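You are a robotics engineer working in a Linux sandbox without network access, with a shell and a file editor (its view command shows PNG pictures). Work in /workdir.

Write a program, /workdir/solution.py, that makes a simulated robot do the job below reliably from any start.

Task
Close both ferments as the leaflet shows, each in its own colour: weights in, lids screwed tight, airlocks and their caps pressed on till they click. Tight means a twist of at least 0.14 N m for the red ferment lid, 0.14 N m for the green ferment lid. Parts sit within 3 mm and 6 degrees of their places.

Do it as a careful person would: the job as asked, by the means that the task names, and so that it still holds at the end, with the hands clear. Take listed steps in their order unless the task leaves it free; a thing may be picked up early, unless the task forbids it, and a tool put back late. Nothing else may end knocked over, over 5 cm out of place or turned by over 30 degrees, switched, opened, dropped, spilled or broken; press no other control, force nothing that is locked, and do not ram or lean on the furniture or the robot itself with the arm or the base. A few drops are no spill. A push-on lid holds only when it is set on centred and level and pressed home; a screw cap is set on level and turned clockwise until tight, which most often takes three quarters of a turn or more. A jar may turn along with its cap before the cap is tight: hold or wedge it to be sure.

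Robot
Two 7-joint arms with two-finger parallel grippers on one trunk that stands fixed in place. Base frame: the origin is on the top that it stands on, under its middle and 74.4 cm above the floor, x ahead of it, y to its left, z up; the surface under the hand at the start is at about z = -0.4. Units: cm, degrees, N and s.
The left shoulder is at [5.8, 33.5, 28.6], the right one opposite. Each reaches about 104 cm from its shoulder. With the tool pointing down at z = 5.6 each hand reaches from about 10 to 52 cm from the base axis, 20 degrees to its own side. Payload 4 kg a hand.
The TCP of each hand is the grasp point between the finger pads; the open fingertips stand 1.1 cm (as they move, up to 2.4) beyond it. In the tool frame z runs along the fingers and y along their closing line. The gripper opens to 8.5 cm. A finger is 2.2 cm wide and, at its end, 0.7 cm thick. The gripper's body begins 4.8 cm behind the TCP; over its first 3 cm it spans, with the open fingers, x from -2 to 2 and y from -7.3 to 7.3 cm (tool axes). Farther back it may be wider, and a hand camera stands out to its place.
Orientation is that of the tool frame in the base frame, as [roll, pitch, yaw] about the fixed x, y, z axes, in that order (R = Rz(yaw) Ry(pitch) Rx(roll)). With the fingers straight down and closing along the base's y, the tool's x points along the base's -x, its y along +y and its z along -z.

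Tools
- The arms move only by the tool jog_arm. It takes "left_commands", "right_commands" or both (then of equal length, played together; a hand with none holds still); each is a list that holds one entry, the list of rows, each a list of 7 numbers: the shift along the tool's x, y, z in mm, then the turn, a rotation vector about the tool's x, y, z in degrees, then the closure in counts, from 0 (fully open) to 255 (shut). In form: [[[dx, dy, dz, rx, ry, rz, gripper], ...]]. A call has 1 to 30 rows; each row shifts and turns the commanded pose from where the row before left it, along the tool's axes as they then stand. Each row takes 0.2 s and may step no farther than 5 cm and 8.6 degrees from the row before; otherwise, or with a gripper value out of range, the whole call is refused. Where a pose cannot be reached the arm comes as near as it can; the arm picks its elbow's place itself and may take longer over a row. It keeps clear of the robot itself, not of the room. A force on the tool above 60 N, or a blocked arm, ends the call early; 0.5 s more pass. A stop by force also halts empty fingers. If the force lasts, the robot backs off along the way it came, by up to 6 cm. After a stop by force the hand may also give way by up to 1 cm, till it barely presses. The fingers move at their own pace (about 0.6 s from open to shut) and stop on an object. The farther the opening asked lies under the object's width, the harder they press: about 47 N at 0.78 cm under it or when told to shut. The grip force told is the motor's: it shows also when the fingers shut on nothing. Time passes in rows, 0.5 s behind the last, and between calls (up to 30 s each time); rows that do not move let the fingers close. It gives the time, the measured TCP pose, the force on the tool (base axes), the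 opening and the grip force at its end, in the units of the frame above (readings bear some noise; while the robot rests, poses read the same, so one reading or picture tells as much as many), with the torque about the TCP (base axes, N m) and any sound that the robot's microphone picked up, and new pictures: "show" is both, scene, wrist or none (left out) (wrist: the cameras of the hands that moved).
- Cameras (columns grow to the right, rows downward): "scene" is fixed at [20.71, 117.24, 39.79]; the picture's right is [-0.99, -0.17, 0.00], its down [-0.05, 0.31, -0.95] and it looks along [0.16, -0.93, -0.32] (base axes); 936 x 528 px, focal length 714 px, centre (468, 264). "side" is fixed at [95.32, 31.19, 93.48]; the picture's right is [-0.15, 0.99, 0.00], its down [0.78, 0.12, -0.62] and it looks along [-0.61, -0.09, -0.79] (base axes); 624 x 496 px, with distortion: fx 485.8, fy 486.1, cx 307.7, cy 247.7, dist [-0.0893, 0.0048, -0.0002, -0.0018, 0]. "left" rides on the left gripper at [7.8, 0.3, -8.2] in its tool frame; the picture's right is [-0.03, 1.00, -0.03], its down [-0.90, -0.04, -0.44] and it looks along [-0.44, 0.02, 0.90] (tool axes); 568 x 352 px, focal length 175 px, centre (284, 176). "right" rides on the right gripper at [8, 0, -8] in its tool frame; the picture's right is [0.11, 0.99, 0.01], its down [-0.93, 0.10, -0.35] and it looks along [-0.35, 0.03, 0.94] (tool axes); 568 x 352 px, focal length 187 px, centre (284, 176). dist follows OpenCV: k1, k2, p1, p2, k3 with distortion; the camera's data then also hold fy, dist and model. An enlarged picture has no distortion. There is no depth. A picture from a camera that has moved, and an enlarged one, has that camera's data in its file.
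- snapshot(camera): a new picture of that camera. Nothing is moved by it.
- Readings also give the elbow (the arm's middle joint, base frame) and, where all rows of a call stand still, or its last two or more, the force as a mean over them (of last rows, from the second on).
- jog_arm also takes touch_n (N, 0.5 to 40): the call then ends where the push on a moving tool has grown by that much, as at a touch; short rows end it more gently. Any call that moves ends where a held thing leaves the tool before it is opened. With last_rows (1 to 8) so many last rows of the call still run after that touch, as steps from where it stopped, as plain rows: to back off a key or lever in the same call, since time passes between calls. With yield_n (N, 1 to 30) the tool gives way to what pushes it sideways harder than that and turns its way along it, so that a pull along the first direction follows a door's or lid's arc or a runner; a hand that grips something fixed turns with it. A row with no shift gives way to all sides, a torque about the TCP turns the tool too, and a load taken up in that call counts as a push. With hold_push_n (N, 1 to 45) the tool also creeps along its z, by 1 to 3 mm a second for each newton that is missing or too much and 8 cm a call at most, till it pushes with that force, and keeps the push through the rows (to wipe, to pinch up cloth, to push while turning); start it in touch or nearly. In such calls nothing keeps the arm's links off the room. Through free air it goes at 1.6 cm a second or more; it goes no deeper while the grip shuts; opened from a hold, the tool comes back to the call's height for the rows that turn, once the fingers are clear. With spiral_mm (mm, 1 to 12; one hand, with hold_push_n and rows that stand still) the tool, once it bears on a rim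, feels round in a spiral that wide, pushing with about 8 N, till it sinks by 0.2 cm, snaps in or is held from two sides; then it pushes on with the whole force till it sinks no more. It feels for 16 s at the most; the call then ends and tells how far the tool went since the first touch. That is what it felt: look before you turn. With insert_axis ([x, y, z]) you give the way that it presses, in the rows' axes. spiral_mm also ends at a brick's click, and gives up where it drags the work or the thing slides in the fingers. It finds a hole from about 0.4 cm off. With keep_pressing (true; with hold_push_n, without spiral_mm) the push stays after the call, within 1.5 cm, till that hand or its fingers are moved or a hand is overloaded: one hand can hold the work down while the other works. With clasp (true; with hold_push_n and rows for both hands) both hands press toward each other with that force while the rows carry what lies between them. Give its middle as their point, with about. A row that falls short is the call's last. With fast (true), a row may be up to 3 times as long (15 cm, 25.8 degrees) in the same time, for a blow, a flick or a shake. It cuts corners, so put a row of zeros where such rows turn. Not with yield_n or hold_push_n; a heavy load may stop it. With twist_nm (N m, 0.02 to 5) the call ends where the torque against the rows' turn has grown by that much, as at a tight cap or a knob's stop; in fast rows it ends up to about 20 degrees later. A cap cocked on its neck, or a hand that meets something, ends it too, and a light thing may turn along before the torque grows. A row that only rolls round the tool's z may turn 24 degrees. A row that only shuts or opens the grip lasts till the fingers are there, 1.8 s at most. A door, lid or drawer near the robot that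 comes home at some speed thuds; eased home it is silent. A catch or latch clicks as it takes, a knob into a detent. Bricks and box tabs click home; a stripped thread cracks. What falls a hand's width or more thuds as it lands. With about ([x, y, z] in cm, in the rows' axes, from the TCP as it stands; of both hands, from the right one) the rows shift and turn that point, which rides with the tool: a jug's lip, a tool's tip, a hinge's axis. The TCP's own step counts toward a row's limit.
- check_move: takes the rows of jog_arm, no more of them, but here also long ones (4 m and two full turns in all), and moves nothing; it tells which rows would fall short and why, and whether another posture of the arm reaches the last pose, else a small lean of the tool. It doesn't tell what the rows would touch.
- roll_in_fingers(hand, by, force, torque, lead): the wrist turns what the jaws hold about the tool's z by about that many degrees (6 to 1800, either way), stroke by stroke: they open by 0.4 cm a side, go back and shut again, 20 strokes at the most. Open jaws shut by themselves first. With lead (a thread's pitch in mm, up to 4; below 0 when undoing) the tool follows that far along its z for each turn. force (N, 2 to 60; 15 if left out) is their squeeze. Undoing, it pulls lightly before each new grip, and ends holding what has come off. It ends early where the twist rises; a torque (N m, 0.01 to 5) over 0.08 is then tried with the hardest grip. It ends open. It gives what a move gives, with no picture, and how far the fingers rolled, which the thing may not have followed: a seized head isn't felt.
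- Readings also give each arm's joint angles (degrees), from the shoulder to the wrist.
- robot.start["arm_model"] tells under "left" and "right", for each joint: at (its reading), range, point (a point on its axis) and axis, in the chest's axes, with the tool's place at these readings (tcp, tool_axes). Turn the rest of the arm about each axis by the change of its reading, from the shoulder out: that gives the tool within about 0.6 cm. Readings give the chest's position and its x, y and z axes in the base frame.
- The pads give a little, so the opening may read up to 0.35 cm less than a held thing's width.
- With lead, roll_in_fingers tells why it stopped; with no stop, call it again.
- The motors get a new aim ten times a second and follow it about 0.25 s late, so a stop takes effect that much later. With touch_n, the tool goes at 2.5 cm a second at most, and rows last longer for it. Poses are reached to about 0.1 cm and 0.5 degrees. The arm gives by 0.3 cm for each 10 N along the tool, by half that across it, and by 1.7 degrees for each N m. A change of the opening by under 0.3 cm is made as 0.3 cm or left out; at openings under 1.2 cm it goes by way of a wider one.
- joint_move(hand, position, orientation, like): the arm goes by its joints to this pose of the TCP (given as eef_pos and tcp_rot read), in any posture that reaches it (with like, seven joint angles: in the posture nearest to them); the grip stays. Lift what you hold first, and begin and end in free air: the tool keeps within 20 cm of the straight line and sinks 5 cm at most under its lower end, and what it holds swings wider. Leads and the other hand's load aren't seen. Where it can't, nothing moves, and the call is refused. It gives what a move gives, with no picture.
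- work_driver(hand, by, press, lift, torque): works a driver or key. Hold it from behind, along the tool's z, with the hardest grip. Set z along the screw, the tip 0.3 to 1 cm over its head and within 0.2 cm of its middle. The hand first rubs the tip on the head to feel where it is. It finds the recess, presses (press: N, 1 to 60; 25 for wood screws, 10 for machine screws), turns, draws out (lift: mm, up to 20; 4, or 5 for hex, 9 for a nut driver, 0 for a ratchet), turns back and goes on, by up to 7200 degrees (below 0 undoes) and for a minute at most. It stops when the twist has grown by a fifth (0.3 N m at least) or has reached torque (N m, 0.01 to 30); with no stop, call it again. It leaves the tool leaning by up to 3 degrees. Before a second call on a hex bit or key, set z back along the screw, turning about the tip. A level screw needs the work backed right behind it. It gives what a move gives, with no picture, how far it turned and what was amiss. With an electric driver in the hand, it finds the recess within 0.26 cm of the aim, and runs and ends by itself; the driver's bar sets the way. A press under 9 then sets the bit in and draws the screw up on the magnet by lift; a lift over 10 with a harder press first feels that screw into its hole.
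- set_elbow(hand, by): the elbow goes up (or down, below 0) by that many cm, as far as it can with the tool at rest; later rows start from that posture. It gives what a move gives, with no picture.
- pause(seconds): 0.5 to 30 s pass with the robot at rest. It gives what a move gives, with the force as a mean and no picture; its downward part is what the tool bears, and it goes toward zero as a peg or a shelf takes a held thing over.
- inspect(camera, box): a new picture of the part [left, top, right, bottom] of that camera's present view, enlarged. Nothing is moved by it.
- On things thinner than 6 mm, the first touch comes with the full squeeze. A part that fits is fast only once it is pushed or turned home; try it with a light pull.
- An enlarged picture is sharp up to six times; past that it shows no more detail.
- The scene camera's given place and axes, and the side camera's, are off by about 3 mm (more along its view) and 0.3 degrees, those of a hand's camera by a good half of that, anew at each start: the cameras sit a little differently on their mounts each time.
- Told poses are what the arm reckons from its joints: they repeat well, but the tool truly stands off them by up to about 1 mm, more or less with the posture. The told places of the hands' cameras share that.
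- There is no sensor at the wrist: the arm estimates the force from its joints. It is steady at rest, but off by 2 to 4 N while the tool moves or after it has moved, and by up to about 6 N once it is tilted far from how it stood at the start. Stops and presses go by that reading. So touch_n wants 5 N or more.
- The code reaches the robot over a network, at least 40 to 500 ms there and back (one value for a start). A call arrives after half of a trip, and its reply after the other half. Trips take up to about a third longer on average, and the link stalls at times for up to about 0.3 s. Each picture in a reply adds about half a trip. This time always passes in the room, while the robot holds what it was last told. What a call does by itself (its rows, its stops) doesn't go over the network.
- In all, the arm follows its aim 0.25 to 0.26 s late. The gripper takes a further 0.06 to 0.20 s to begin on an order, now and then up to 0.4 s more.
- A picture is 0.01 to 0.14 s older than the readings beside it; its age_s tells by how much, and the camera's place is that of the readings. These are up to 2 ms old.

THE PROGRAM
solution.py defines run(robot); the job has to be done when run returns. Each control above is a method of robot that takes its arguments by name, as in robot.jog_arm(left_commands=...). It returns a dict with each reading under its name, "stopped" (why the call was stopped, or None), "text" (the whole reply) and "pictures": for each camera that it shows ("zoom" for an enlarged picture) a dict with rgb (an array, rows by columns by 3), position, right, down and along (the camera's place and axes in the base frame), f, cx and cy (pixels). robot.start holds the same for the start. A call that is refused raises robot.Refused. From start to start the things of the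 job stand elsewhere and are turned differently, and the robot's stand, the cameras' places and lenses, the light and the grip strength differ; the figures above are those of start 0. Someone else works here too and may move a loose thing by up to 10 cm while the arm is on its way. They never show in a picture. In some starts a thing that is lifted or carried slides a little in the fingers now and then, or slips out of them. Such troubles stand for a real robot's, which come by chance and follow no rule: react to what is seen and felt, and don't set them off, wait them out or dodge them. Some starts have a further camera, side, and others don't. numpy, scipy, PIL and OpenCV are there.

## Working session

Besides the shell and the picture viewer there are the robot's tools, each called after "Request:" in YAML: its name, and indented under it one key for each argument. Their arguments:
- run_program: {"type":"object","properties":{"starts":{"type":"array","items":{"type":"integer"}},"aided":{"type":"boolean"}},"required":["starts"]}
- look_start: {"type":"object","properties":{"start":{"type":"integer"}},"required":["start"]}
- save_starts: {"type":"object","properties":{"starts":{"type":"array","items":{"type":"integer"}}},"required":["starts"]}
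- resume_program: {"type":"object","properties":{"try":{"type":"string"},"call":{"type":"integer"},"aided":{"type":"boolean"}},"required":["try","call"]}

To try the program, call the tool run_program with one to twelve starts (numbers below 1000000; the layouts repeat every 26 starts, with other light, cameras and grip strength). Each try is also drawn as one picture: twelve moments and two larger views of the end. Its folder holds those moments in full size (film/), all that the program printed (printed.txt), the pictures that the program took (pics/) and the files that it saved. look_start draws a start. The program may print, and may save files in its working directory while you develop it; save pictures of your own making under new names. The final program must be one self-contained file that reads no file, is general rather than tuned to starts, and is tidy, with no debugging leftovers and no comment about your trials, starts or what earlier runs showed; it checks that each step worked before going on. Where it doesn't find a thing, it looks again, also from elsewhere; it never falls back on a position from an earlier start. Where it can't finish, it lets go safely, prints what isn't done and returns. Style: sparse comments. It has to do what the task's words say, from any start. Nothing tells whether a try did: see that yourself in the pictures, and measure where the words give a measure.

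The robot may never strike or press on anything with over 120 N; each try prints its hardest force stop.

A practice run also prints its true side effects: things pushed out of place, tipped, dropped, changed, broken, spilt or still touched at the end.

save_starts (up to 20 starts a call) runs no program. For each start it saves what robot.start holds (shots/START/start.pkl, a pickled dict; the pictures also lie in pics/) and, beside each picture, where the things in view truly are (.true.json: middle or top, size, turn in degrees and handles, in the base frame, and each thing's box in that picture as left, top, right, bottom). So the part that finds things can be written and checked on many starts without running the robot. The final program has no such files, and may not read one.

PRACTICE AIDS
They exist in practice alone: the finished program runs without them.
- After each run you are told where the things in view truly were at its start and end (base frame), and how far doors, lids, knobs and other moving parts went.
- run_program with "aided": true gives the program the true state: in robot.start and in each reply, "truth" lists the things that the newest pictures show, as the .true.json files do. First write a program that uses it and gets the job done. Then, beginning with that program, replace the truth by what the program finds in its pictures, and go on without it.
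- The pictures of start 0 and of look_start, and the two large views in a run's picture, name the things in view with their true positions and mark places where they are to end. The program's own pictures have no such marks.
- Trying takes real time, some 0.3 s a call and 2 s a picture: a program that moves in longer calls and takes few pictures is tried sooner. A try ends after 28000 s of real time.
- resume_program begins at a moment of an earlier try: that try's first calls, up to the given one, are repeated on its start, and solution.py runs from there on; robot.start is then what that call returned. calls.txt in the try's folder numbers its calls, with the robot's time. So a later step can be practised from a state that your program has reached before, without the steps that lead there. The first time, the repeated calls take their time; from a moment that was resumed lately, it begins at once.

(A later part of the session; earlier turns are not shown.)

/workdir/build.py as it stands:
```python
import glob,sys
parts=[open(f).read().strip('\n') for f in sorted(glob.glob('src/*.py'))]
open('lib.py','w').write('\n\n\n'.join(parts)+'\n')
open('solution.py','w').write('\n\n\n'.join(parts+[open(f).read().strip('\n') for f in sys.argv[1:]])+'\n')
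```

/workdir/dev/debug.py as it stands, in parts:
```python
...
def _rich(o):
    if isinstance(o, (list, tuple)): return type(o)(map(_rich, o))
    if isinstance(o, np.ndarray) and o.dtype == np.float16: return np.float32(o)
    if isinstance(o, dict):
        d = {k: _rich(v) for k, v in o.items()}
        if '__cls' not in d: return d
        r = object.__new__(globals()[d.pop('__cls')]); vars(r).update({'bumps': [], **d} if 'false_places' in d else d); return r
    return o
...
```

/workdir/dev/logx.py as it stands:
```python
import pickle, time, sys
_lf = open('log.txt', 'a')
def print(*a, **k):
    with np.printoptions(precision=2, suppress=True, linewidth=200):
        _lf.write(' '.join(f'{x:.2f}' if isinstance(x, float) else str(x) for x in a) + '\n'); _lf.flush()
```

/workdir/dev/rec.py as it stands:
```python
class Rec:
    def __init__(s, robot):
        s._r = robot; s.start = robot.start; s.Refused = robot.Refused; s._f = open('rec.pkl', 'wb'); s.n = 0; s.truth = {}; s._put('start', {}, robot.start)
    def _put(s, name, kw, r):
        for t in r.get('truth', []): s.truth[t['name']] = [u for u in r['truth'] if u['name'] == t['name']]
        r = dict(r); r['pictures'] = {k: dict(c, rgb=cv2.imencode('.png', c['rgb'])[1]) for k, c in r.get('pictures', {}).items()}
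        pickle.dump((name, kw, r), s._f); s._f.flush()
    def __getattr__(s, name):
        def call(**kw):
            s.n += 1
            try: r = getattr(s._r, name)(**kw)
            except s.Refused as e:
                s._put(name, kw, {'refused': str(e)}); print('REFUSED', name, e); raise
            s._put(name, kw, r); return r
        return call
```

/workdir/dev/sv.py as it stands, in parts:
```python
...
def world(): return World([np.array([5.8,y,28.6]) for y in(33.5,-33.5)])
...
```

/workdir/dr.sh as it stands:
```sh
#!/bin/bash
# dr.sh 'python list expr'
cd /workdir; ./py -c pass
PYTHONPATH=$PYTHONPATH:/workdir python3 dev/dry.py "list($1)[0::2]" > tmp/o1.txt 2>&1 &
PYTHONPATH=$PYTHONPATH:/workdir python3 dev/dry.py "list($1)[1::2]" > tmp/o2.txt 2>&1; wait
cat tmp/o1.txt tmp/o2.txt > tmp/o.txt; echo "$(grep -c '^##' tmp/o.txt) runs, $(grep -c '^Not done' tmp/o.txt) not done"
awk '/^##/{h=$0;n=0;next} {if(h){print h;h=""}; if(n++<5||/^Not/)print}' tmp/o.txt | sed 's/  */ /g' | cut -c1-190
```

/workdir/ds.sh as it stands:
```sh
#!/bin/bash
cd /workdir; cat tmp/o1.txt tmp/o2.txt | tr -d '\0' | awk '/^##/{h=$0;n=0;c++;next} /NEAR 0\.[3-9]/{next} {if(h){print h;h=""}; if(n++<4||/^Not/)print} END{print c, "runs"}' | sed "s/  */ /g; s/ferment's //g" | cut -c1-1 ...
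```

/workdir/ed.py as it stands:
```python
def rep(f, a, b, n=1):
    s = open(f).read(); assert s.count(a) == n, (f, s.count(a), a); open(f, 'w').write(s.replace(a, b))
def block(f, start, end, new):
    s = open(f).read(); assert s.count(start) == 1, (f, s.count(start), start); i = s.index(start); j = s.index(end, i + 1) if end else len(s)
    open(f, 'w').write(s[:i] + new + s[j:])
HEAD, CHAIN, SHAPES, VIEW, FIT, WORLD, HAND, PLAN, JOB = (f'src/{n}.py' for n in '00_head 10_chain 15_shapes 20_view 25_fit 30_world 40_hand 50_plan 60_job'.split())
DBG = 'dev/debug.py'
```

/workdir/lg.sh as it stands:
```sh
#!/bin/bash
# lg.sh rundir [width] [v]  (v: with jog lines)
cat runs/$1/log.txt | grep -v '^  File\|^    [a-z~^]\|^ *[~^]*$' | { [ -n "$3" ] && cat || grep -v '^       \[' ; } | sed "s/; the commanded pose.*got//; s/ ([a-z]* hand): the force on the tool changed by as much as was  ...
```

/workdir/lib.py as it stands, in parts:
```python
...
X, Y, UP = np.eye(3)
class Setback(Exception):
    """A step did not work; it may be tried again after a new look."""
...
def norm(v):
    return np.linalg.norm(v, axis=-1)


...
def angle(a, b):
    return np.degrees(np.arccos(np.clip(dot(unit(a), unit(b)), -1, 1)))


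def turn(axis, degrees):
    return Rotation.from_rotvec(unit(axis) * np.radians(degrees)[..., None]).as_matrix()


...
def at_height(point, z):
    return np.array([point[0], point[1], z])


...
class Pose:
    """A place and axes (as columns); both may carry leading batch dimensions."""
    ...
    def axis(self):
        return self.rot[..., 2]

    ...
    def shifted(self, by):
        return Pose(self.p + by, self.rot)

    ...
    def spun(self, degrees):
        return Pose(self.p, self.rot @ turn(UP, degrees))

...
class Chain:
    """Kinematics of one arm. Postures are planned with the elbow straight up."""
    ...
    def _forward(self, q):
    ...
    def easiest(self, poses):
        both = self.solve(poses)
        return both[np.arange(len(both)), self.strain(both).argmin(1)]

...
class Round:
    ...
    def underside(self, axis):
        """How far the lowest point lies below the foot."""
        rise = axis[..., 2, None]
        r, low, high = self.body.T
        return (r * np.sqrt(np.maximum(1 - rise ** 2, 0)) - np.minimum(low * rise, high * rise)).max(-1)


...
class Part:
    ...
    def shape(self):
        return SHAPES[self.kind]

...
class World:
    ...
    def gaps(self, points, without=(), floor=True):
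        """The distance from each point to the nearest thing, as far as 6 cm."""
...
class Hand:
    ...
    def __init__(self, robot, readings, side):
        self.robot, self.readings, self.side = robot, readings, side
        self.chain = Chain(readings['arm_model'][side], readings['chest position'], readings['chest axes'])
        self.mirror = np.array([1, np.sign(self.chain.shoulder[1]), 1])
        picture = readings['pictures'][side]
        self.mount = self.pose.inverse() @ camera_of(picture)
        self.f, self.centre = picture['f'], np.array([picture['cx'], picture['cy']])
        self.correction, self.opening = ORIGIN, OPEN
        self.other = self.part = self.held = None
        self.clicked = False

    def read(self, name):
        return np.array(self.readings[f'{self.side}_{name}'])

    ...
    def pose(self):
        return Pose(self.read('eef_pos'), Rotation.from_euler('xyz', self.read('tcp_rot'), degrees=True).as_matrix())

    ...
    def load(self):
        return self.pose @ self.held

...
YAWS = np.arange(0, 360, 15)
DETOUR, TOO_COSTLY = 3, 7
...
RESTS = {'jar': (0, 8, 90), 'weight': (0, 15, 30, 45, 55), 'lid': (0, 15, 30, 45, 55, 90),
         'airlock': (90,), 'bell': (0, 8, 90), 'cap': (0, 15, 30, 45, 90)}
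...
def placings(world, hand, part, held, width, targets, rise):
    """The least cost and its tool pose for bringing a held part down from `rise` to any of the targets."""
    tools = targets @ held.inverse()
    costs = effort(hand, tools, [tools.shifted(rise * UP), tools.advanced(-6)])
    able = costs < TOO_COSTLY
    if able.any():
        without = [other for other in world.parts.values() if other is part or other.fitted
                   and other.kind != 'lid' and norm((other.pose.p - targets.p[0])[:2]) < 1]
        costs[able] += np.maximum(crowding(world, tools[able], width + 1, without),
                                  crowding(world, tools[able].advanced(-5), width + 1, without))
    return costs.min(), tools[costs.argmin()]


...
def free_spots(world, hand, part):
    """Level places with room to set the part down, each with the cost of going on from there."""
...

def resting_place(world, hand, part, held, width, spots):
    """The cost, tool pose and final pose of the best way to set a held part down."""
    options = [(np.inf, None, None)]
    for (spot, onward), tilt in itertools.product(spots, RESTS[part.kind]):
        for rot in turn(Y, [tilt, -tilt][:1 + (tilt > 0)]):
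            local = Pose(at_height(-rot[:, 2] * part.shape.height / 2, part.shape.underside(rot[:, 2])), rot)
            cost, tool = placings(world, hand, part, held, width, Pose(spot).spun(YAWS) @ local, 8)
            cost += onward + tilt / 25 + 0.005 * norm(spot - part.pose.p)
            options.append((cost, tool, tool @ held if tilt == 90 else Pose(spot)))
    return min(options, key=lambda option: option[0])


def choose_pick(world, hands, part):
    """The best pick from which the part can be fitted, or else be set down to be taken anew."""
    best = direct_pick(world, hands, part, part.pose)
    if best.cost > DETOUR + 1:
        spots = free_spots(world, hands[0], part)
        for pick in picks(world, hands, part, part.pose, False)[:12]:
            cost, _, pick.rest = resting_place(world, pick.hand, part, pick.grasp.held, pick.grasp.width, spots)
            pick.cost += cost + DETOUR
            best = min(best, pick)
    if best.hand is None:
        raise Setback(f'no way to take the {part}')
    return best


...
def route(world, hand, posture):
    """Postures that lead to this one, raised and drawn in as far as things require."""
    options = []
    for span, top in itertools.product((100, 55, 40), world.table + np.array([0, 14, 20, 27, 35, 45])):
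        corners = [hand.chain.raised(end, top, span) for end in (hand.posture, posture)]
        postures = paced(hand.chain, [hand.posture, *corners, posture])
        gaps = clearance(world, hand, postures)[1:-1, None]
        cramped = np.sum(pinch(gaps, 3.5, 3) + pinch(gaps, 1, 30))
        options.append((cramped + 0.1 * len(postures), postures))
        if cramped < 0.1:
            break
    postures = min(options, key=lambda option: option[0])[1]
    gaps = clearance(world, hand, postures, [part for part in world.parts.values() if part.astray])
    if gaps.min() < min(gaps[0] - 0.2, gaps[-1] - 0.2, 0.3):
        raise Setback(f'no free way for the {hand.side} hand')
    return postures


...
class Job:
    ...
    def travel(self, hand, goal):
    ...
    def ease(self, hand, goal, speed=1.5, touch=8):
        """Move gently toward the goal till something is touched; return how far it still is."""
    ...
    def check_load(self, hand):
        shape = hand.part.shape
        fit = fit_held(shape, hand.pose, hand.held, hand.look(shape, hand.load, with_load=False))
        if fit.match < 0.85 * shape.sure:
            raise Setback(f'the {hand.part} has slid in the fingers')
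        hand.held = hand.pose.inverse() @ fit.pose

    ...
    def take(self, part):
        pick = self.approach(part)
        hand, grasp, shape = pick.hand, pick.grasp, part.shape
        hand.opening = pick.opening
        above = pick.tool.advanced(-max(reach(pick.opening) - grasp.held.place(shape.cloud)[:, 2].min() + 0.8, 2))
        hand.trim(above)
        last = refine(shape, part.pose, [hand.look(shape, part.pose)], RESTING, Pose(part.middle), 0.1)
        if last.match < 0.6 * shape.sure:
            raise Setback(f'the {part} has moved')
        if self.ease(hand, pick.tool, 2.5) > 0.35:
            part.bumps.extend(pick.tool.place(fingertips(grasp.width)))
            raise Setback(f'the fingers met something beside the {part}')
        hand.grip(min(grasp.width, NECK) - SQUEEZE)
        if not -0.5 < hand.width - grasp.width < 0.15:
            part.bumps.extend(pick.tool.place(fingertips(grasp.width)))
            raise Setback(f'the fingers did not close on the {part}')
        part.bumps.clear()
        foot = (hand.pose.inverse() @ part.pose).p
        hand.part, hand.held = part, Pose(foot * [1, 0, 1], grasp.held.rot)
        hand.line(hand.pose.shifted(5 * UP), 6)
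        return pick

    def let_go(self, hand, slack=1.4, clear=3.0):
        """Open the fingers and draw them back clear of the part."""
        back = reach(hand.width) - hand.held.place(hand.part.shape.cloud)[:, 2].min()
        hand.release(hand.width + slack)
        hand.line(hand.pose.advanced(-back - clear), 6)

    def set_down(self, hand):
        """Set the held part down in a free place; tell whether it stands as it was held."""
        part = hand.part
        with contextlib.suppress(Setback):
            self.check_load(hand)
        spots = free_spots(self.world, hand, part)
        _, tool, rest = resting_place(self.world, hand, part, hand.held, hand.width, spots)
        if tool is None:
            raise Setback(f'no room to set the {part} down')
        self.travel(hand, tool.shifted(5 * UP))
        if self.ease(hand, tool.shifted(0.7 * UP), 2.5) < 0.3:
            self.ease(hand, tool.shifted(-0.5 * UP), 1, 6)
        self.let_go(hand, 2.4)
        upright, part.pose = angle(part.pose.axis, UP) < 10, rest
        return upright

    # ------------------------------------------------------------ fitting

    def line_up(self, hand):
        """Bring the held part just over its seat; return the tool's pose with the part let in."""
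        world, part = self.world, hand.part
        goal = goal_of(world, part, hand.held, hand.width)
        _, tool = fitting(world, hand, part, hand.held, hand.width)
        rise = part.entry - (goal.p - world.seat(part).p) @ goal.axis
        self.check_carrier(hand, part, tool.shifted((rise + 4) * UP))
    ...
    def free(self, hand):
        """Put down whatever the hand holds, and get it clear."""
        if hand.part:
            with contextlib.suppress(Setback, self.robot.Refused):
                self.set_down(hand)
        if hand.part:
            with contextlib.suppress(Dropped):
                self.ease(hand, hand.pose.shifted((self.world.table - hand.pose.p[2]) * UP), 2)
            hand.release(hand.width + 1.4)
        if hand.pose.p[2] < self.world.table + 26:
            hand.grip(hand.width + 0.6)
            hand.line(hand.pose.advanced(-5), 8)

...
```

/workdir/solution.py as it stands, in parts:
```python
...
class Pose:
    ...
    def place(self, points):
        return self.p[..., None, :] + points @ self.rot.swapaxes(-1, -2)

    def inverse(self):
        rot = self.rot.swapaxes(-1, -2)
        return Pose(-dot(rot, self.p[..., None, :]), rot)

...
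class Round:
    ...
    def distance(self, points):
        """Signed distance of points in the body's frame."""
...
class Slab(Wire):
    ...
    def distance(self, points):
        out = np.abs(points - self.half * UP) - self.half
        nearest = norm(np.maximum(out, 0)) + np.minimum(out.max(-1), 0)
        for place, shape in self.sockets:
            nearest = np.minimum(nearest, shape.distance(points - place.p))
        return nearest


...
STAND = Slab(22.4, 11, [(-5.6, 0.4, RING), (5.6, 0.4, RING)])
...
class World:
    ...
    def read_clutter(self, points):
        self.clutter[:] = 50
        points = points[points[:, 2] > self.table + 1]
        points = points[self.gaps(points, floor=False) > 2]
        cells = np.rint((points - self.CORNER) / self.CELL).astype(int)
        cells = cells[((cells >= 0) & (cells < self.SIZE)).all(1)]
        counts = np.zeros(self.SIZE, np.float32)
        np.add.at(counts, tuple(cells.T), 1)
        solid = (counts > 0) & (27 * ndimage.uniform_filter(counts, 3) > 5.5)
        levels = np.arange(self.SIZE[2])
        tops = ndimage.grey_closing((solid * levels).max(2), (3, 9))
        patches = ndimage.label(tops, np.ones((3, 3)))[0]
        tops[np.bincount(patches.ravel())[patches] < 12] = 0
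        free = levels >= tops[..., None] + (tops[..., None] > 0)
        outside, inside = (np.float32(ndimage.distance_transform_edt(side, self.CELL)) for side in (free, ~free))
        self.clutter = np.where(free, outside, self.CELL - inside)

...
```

View /workdir/runs/030_start50/film.png

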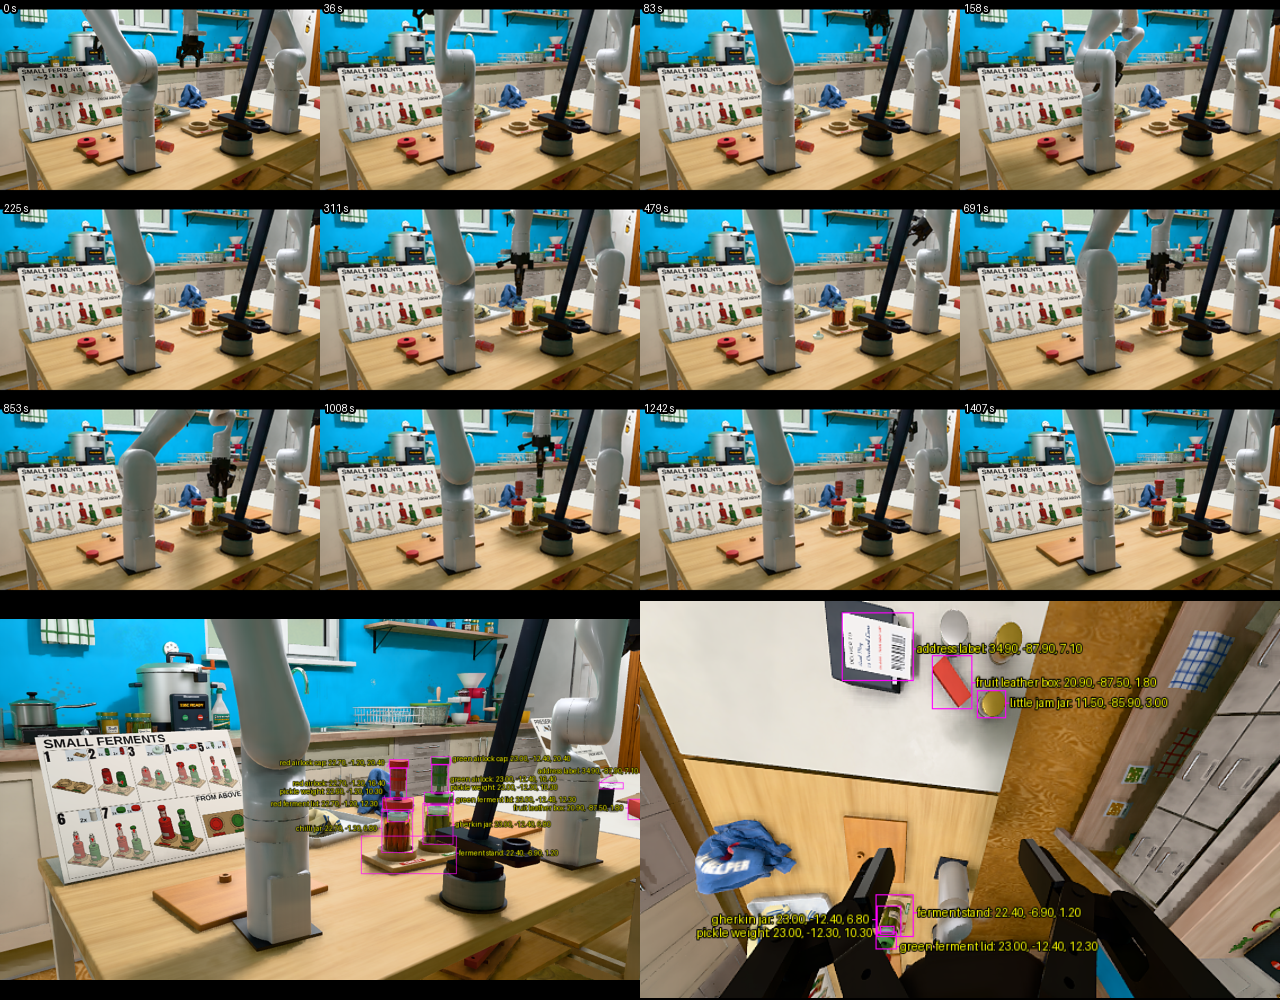

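```bash
cd /workdir; cat > tmp/t.py <<'EOF'
import pickle
from lib import *
np.set_printoptions(precision=1, suppress=True, linewidth=200)
f=open('runs/030_start50/rec.pkl','rb'); R=[]
for i in range(252): R.append(pickle.load(f))
st=R[0][2]; c=Chain(st['arm_model']['right'],st['chest position'],st['chest axes'])
for i in range(235,242):
    n,k,r=R[i]
    if 'right_joint angles' not in r: continue
    q=np.array(r['right_joint angles']); P,A,t,rot=c._forward(q[None])
    print(i,n,q,'\n  J4',P[0,3],'J5',P[0,4],'J6',P[0,5],'J7',P[0,6],'tcp',t[0],'z',rot[0,:,2],'x',rot[0,:,0], r['right_contact_force'])
print(c.points, c.wrist, c.offset)
print([ (t['name'],t['centre'],t.get('size')) for t in st['truth']])
EOF
./py tmp/t.py
```

```text
235 jog_arm [ 64.5  29.6 -10.5 121.2   4.1  45.5 122.9] 
  J4 [ 15.4 -14.6  65.2] J5 [16.1 -4.1 47.2] J6 [16.8  1.2 38.1] J7 [14.9 -3.  22. ] tcp [13.3 -6.6  8.3] z [-0.1 -0.3 -1. ] x [-0.9 -0.3  0.2] [0.1, -1.3, -0.9]
237 jog_arm [ 72.4  16.1 -10.1  87.5  27.7 110.3  96.1] 
  J4 [ 10.  -22.2  69. ] J5 [11.9 -2.  64.2] J6 [13.2  8.3 61.8] J7 [18.6 -1.4 49.3] tcp [23.2 -9.7 38.6] z [ 0.3 -0.6 -0.7] x [-0.9 -0.1 -0.4] [-1.7, -0.9, -0.6]
238 jog_arm [105.   44.3  10.  110.6  88.1 103.   26.6] 
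  J4 [-1.1 -4.4 58.6] J5 [-0.7  4.7 39.9] J6 [-0.2  9.4 30.4] J7 [15.8  9.4 35.5] tcp [29.3  9.5 39.8] z [1.  0.  0.3] x [ 0.3  0.  -1. ] [-0.6, -0.6, -1.9]
239 jog_arm [103.7  82.1   8.1  88.3  79.6 102.1  11.4] 
  J4 [-3.3  7.6 34.3] J5 [-1.9 11.5 13.8] J6 [-0.9 13.6  3.5] J7 [15.  13.5  8.7] tcp [28.5 13.5 13.1] z [ 1.  -0.   0.3] x [ 0.3  0.  -1. ] [1.8, -0.6, -1.5]
241 jog_arm [ 97.9  40.1  -0.1 132.  109.2  80.6   7.8] 
  J4 [ 2.8 -6.1 60.8] J5 [ 1.8 -3.3 40.1] J6 [ 1.5 -1.9 29.6] J7 [16.2  5.9 27.6] tcp [28.6 12.6 26. ] z [ 0.9  0.5 -0.1] x [-0.1 -0.1 -1. ] [1.6, 0.9, -2.1]
[[  6.  -33.   15.7]
 [  6.  -33.5  28.6]
 [  6.  -34.2  49.6]
 [  6.  -33.5  70.6]
 [  6.  -32.9  91.5]
 [  6.  -32.9 102.1]
 [  6.  -32.9 118.8]] [  0.   0. -31.] 0.11855900003748587
[('ferment stand', [22.3, -6.8, 1.2], [22.4, 11.0, 3.3]), ('chilli jar', [33.2, 13.8, 2.5], [6.0, 6.0, 11.5]), ('pickle weight', [20.8, 23.2, 2.2], [4.3, 4.3, 2.8]), ('airlock bell', [33.0, 34.9, 0.6], [2.1, 2.1, 3.8]), ('gherkin jar', [37.5, -43.5, 6.5], [6.0, 6.0, 11.5]), ('pickle weight', [28.4, -44.9, 2.2], [4.3, 4.3, 2.8]), ('airlock bell', [42.6, -27.9, 0.6], [2.1, 2.1, 3.8]), ('red ferment lid', [27.2, 43.6, 1.8], [6.1, 6.1, 2.0]), ('red airlock', [12.8, 21.9, 1.3], [3.2, 3.2, 8.5]), ('red airlock cap', [16.4, 44.3, 1.4], [3.8, 3.8, 1.3]), ('green ferment lid', [27.2, -36.0, 1.8], [6.1, 6.1, 2.0]), ('green airlock', [36.3, -34.8, 5.0], [3.2, 3.2, 8.5]), ('green airlock cap', [27.0, -26.7, 1.4], [3.8, 3.8, 1.3]), ('ferment leaflet', [54.3, 41.0, 12.8], [42.0, 19.3, 26.5]), ('enamel tray', [54.5, 0.6, 0.8], [25.0, 25.0, 2.5]), ('butter muslin', [55.5, 4.3, 2.8], None)]
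```

```bash
cd /workdir; cat > tmp/e.py <<'EOF'
from ed import *
rep(PLAN, """    able = costs < TOO_COSTLY
    if able.any():
        without""", """    able = costs < max(costs.min() + 2, TOO_COSTLY)
    costs[~able] = np.inf
    if able.any():
        without""")
block(PLAN, "def resting_place", "def choose_pick", '''def resting_place(world, hand, part, held, width, spots):
    """The cost, tool pose and final pose of the best way to set a held part down."""
    options, prices = [(np.inf, None, None)], {tilt: tilt / 25 for tilt in RESTS[part.kind]}
    if part.pose.axis[2] < -0.2:
        # Failing all else, an overturned part is moved as it lies to where there is room to right it.
        prices[angle(part.pose.axis, UP)] = TOO_COSTLY + DETOUR
    for (spot, onward), tilt in itertools.product(spots, prices):
        for rot in turn(Y, [tilt, -tilt][:1 + (tilt > 0)]):
            local = Pose(at_height(-rot[:, 2] * part.shape.height / 2, part.shape.underside(rot[:, 2])), rot)
            cost, tool = placings(world, hand, part, held, width, Pose(spot).spun(YAWS) @ local, 8)
            cost += onward + prices[tilt] + 0.005 * norm(spot - part.pose.p)
            options.append((cost, tool, tool @ held if tilt >= 90 else Pose(spot)))
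    return min(options, key=lambda option: option[0])


''')
rep(PLAN, "min(gaps[0] - 0.2, gaps[-1] - 0.2, 0.3)", "min(gaps[0] - 0.2, np.clip(gaps[-1] - 0.2, -0.5, 0.3))")
rep(HAND, "self.other = self.part = self.held = None", "self.other = self.part = self.held = self.taken_at = None")
rep(JOB, "        hand.part, hand.held = part, Pose(foot * [1, 0, 1], grasp.held.rot)\n", "        hand.part, hand.held, hand.taken_at = part, Pose(foot * [1, 0, 1], grasp.held.rot), hand.pose\n")
block(JOB, "    def set_down(self, hand):", "    # ------------------------------------------------------------ fitting", '''    def put(self, hand, tool):
        self.travel(hand, tool.shifted(5 * UP))
        if self.ease(hand, tool.shifted(0.7 * UP), 2.5) < 0.3:
            self.ease(hand, tool.shifted(-0.5 * UP), 1, 6)
        self.let_go(hand, 2.4)

    def set_down(self, hand):
        """Set the held part down in a free place; tell whether it stands as it was held."""
        part = hand.part
        with contextlib.suppress(Setback):
            self.check_load(hand)
        spots = free_spots(self.world, hand, part)
        _, tool, rest = resting_place(self.world, hand, part, hand.held, hand.width, spots)
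        if tool is None:
            raise Setback(f'no room to set the {part} down')
        self.put(hand, tool)
        upright, part.pose = angle(part.pose.axis, UP) < 10, rest
        return upright

''')
rep(JOB, """                self.set_down(hand)
        if hand.part:
""", """                self.set_down(hand)
        if hand.part:
            with contextlib.suppress(Setback, self.robot.Refused):
                self.put(hand, hand.taken_at)
        if hand.part:
""")
EOF
./e
cat > tmp/t.py <<'EOF'
import sys; sys.path.insert(0,'dev')
import pickle, gzip, time
from lib import *
exec(open('dev/debug.py').read().split("def _plain")[1].join(["def _plain",""]).split("def _restore")[0])
np.set_printoptions(precision=1, suppress=True, linewidth=200)
d=_rich(pickle.load(gzip.open('runs/030_start50/state_221.pkl'))); first=pickle.load(open('runs/030_start50/first.pkl','rb'))
class R: start=first
j=Job(R); j.readings.update(d['readings']); w=j.world=d['world']
p=w.parts['green','weight']; print(p.pose.p,p.pose.axis)
for i in range(3):
    t=time.time(); k=choose_pick(w,j.hands,p); print(k.hand.side,k.cost,angle(k.grasp.held.axis,-UP),k.tool.axis,k.rest and (k.rest.p,k.rest.axis),time.time()-t)
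    if not k.rest: break
    c,tool,rest=resting_place(w,k.hand,p,k.grasp.held,k.grasp.width,free_spots(w,k.hand,p)); print('  ',c,tool.p,tool.axis,tool.rot[:,0],k.hand.chain.easiest(tool),angle((tool@k.grasp.held).axis,UP))
    p.pose=k.rest
EOF
./py tmp/t.py
```

```text
unused: [] long: [] lines 1968
[12.8 -6.7  1.8] [ 0.7  0.2 -0.7]
right 18.738110090449634 119.99999999999999 [-0.1 -0.3 -1. ] (array([31.1, 12.6,  2.1]), array([-0.4, -0.7, -0.7])) 3.8618991374969482
   10.568611391499312 [30.7 11.9  3.5] [ 0.1  0.2 -1. ] [0.5 0.9 0.2] [[ 61.1  41.7   0.  104.4   0.5  23.2  -1.6]] 130.75286859762699
left 9.823118217515823 100.0 [-0.2  0.6 -0.8] (array([ 37.6, -15.1,  -0.3]), array([0., 0., 1.])) 3.614745616912842
   3.6484708958305667 [ 39.3 -14.1   3.1] [-0.6 -0.4 -0.7] [-0.6 -0.4  0.7] [[ 34.6  67.7   0.   60.9 -40.7  78.3 133.8]] 54.99999999999999
right 0.31582707835561047 0.0 [ 0.  0. -1.] None 0.1001126766204834
```

```bash
cd /workdir; cat > tmp/res.py <<'EOF'
RESUME='/workdir/runs/030_start50/state_221.pkl'
_np = Job.next_part
Job.next_part = lambda j: None if j.world.parts['green', 'weight'].fitted else _np(j)
EOF
python3 build.py dev/logx.py dev/rec.py dev/debug.py tmp/res.py; sed -n '219,224p' runs/030_start50/calls.txt | cut -c1-150
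```

```text
219 347.3 s inspect
220 351.6 s jog_arm
221 351.8 s inspect
222 363.9 s jog_arm
223 366.0 s joint_move
224 368.1 s jog_arm
```

Request:
resume_program:
  try: "030_start50"
  call: 221
  aided: true

```text
start 50: the program ran to its end; ended at 548 s after 100 calls; force stops 0; side effects: none; picture: runs/031_start50/film.png
truly, at the start (base frame, cm): ferment stand middle [22.3, -6.8, 1.2], turned -88.0 degrees; chilli jar middle [33.2, 13.8, 2.5], turned -171.0 degrees; pickle weight middle [20.8, 23.2, 2.2], turned 55.0 degrees; airlock bell middle [33.0, 34.9, 0.6], turned -76.0 degrees; gherkin jar middle [37.5, -43.5, 6.5], turned -89.0 degrees; pickle weight middle [28.4, -44.9, 2.2], turned -83.0 degrees; airlock bell middle [42.6, -27.9, 0.6], turned -86.0 degrees; red ferment lid middle [27.2, 43.6, 1.8], turned -147.0 degrees; red airlock middle [12.8, 21.9, 1.3], turned 118.0 degrees; red airlock cap middle [16.4, 44.3, 1.4], turned 53.0 degrees; green ferment lid middle [27.2, -36.0, 1.8], turned -83.0 degrees; green airlock middle [36.3, -34.8, 5.0], turned -83.0 degrees; green airlock cap middle [27.0, -26.7, 1.4], turned -20.0 degrees; ferment leaflet middle [54.3, 41.0, 12.8], turned -81.0 degrees; enamel tray middle [54.5, 0.6, 0.8], turned -73.0 degrees; butter muslin middle [55.5, 4.3, 2.8], its own corners [[42.2, 2.9, 3.5], [53.6, -4.2, 0.0], [59.5, -6.4, 1.7], [55.1, 4.9, 6.1]], 28% lying open
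truly, at the end (base frame, cm): ferment stand middle [22.4, -6.8, 1.2], turned -88.0 degrees; chilli jar middle [22.6, -1.2, 6.8], turned 70.0 degrees; pickle weight middle [22.5, -1.3, 10.3], turned 90.0 degrees; airlock bell middle [33.0, 34.9, 0.6], turned -76.0 degrees; gherkin jar middle [22.8, -12.4, 6.8], turned 6.0 degrees; pickle weight middle [22.9, -12.3, 10.3], turned -45.0 degrees; airlock bell middle [42.6, -27.9, 0.6], turned -86.0 degrees; red ferment lid middle [27.2, 43.6, 1.8], turned -147.0 degrees; red airlock middle [12.8, 21.9, 1.3], turned 118.0 degrees; red airlock cap middle [16.4, 44.3, 1.4], turned 53.0 degrees; green ferment lid middle [27.2, -36.0, 1.8], turned -83.0 degrees; green airlock middle [36.3, -34.8, 5.0], turned -83.0 degrees; green airlock cap middle [27.0, -26.7, 1.4], turned -20.0 degrees; little jam jar middle [11.5, -85.9, 3.0], turned -75.0 degrees; address label middle [34.9, -87.9, 7.1], turned -83.0 degrees; fruit leather box middle [20.9, -87.5, 1.8], turned -35.0 degrees
```

```bash
cd /workdir; ./lg.sh 031_start50 200
```

```text
[221 352s] 0r == green weight
 confirm [227 366s] True [0.56, 0.45] m 0.34 0.57 0.65 at [13.75 -6.76 1.11] tilt 130.1 err [-0.15 -0.06 0.11] true tilt 133 
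 pick [228 372s] right cost 18.30 lean 120.00 tooltilt 15.87 open 6.50 STAGE [ 64. 28. -12. 115. 4. 53. 125.]
 taken m 0.73
 load [236 381s] m 0.69 0.67 0.66 moved [-0.22 -0.02 0.17] 7.21 at [13.91 -6.82 5.8 ] tilt 137.3 err [ 0.01 -0.02 -0.1 ] true tilt 133
 seek ('at [ 37.96 -15.08 0.67] tilt 133.6 err [ 0.06 0.22 -0.23] true tilt 133', 0.59) [([22.5, -1.3, 10.3], 0), ([37.9, -15.3, 0.9], 133)]
 HUNT [251 411s] green weight at [ 37.96 -15.08 0.67] tilt 133.6 err [ 0.06 0.22 -0.23] true tilt 133
 confirm [256 426s] True [0.58, 0.37] m 0.26 0.58 0.55 at [ 37.93 -15.39 0.92] tilt 135.3 err [ 0.03 -0.09 0.02] true tilt 133 
 confirm [260 441s] True [0.59, 0.38] m 0.27 0.58 0.60 at [ 37.88 -15.31 0.89] tilt 135.3 err [-0.02 -0.01 -0.01] true tilt 133 
 pick [261 447s] right cost 8.25 lean 100.00 tooltilt 38.86 open 6.50 STAGE [ -8. 40. -2. 110. -38. 58. 129.]
 taken m 0.64
 load [269 456s] m 0.67 0.64 0.63 moved [ 0.04 -0. 0.05] 0.02 at [ 37.9 -15.25 5.91] tilt 135.4 err [-0. 0.05 -0.09] true tilt 133
 seek ('at [ 36.15 -44.81 2.13] tilt 2.7 err [ 0.25 -0.01 -0.07] true tilt 0', 0.8) [([22.5, -1.3, 10.3], 0), ([35.9, -44.8, 2.2], 0)]
 HUNT [284 486s] green weight at [ 36.15 -44.81 2.13] tilt 2.7 err [ 0.25 -0.01 -0.07] true tilt 0
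 confirm [289 495s] True [0.87, 0.83] m 0.87 0.87 0.87 at [ 36.06 -44.92 2.36] tilt 0.0 err [ 0.16 -0.12 0.16] true tilt 0 
 pick [290 498s] right cost 0.30 lean 0.00 tooltilt 0.00 open 3.58 [-24. 18. -4. 124. 2. 39. -11.]
 taken m 0.86
 carrier [302 516s] m 0.46 0.59 moved [-0.04 -0.04 -0.01] at [ 22.84 -12.25 6.84] tilt 0.0 err [0.04 0.15 0.04] true tilt 0
 load [304 518s] m 0.79 0.81 0.82 moved [-0.08 -0.02 0.17] 0.53 at [ 22.74 -12.43 16.33] tilt 0.6 err [ 0.04 0.07 -0.07] true tilt 1
 seated [318 539s] True m 0.74 [-0. 0.09 0.01]
 DONE [318 539s] true foot on carrier [0.1 0.1 7.85] tilt 0 yaw -45.00 6.00
Not done: red lid, green ferment's lid, red ferment's airlock, green ferment's airlock, red ferment's bell, green ferment's bell, red ferment's cap, green ferment's cap.
[321 548s] END 289.09
```

```bash
cd /workdir; python3 build.py; (./dr.sh 'range(130,170)' > tmp/r.txt 2>&1 &) ; sleep 570; ./ds.sh
```

```text
## 134 layout 18 move green cap [13.1 -5.5 0.4] 5 drop red lid [18. 33.7 0.6] 0 stand [19.4 15.4] ring 20: 884s 475 calls 17 picks 140r
 pick green airlock left cost 20.9 at [ 47.2 -16.2 1. ] tilt 89 tooltilt 30 [66. 44. 0. 92. 45. 39. -5.] STAGE [31.3 2.5 1.2]
 HIT -0.37 left take/ease/line green airlock at [ 49.9 -14.4 3. ] tool pt [-0.8 -3.2 1.6] row 5/6
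14 runs
```

```bash
cd /workdir; sleep 575; ./ds.sh | tail -1
```

```text
30 runs
```

```bash
cd /workdir; for i in $(seq 57); do pgrep -f dev/dry.py >/dev/null || break; sleep 10; done; ./ds.sh
```

```text
## 134 layout 18 move green cap [13.1 -5.5 0.4] 5 drop red lid [18. 33.7 0.6] 0 stand [19.4 15.4] ring 20: 884s 475 calls 17 picks 140r
 pick green airlock left cost 20.9 at [ 47.2 -16.2 1. ] tilt 89 tooltilt 30 [66. 44. 0. 92. 45. 39. -5.] STAGE [31.3 2.5 1.2]
 HIT -0.37 left take/ease/line green airlock at [ 49.9 -14.4 3. ] tool pt [-0.8 -3.2 1.6] row 5/6
## 164 layout 12 move red jar [28.8 42.6 6.9] 0 drop red lid [12.3 22.8 0.9] 0 stand [20.3 15.7] ring 20: 954s 484 calls 15 picks 56r
 pick red lid right cost 17.8 at [12.3 22.8 0.9] tilt 0 tooltilt 20 [ 94. 37. 0. 101. 30. 32. 107.] STAGE [ 5. 15.4 -0.1]
 HIT -0.19 right take/line red lid at [ 7.3 26.8 22.5] tool pt [ -5.1 6.4 -14.5] row 4/5
## 167 layout 17 move green jar [ 25.3 -58.7 7. ] 1 drop green lid [ 22.2 -43.9 2.4] 170 stand [25.1 -8. ] ring 29: 910s 494 calls 17 picks 86r
 HIT -0.21 right line_up/travel/drive red jar at [23.7 -5.3 5.9] tool pt [6.9 2.3 1.4] row 5/6
40 runs
```

```bash
cd /workdir; cat > tmp/e.py <<'EOF'
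from ed import *
rep(WORLD, """        points = points[self.gaps(points, floor=False) > 2]
""", """        beside_stand = STAND.distance(self.stand.inverse().place(points) * [1, 1, 0]) > 0
        points = points[beside_stand & (self.gaps(points, floor=False) > 2)]
""")
EOF
./e; python3 build.py; rm -rf src_v5; cp -r src src_v5; grep -n "open(\|pickle\|import" solution.py
```

```text
unused: [] long: [] lines 1969
7:import contextlib
8:import functools
9:import itertools
10:import re
11:from dataclasses import dataclass, field
13:import cv2
14:import numpy as np
15:from scipy import ndimage
16:from scipy.spatial.transform import Rotation
```

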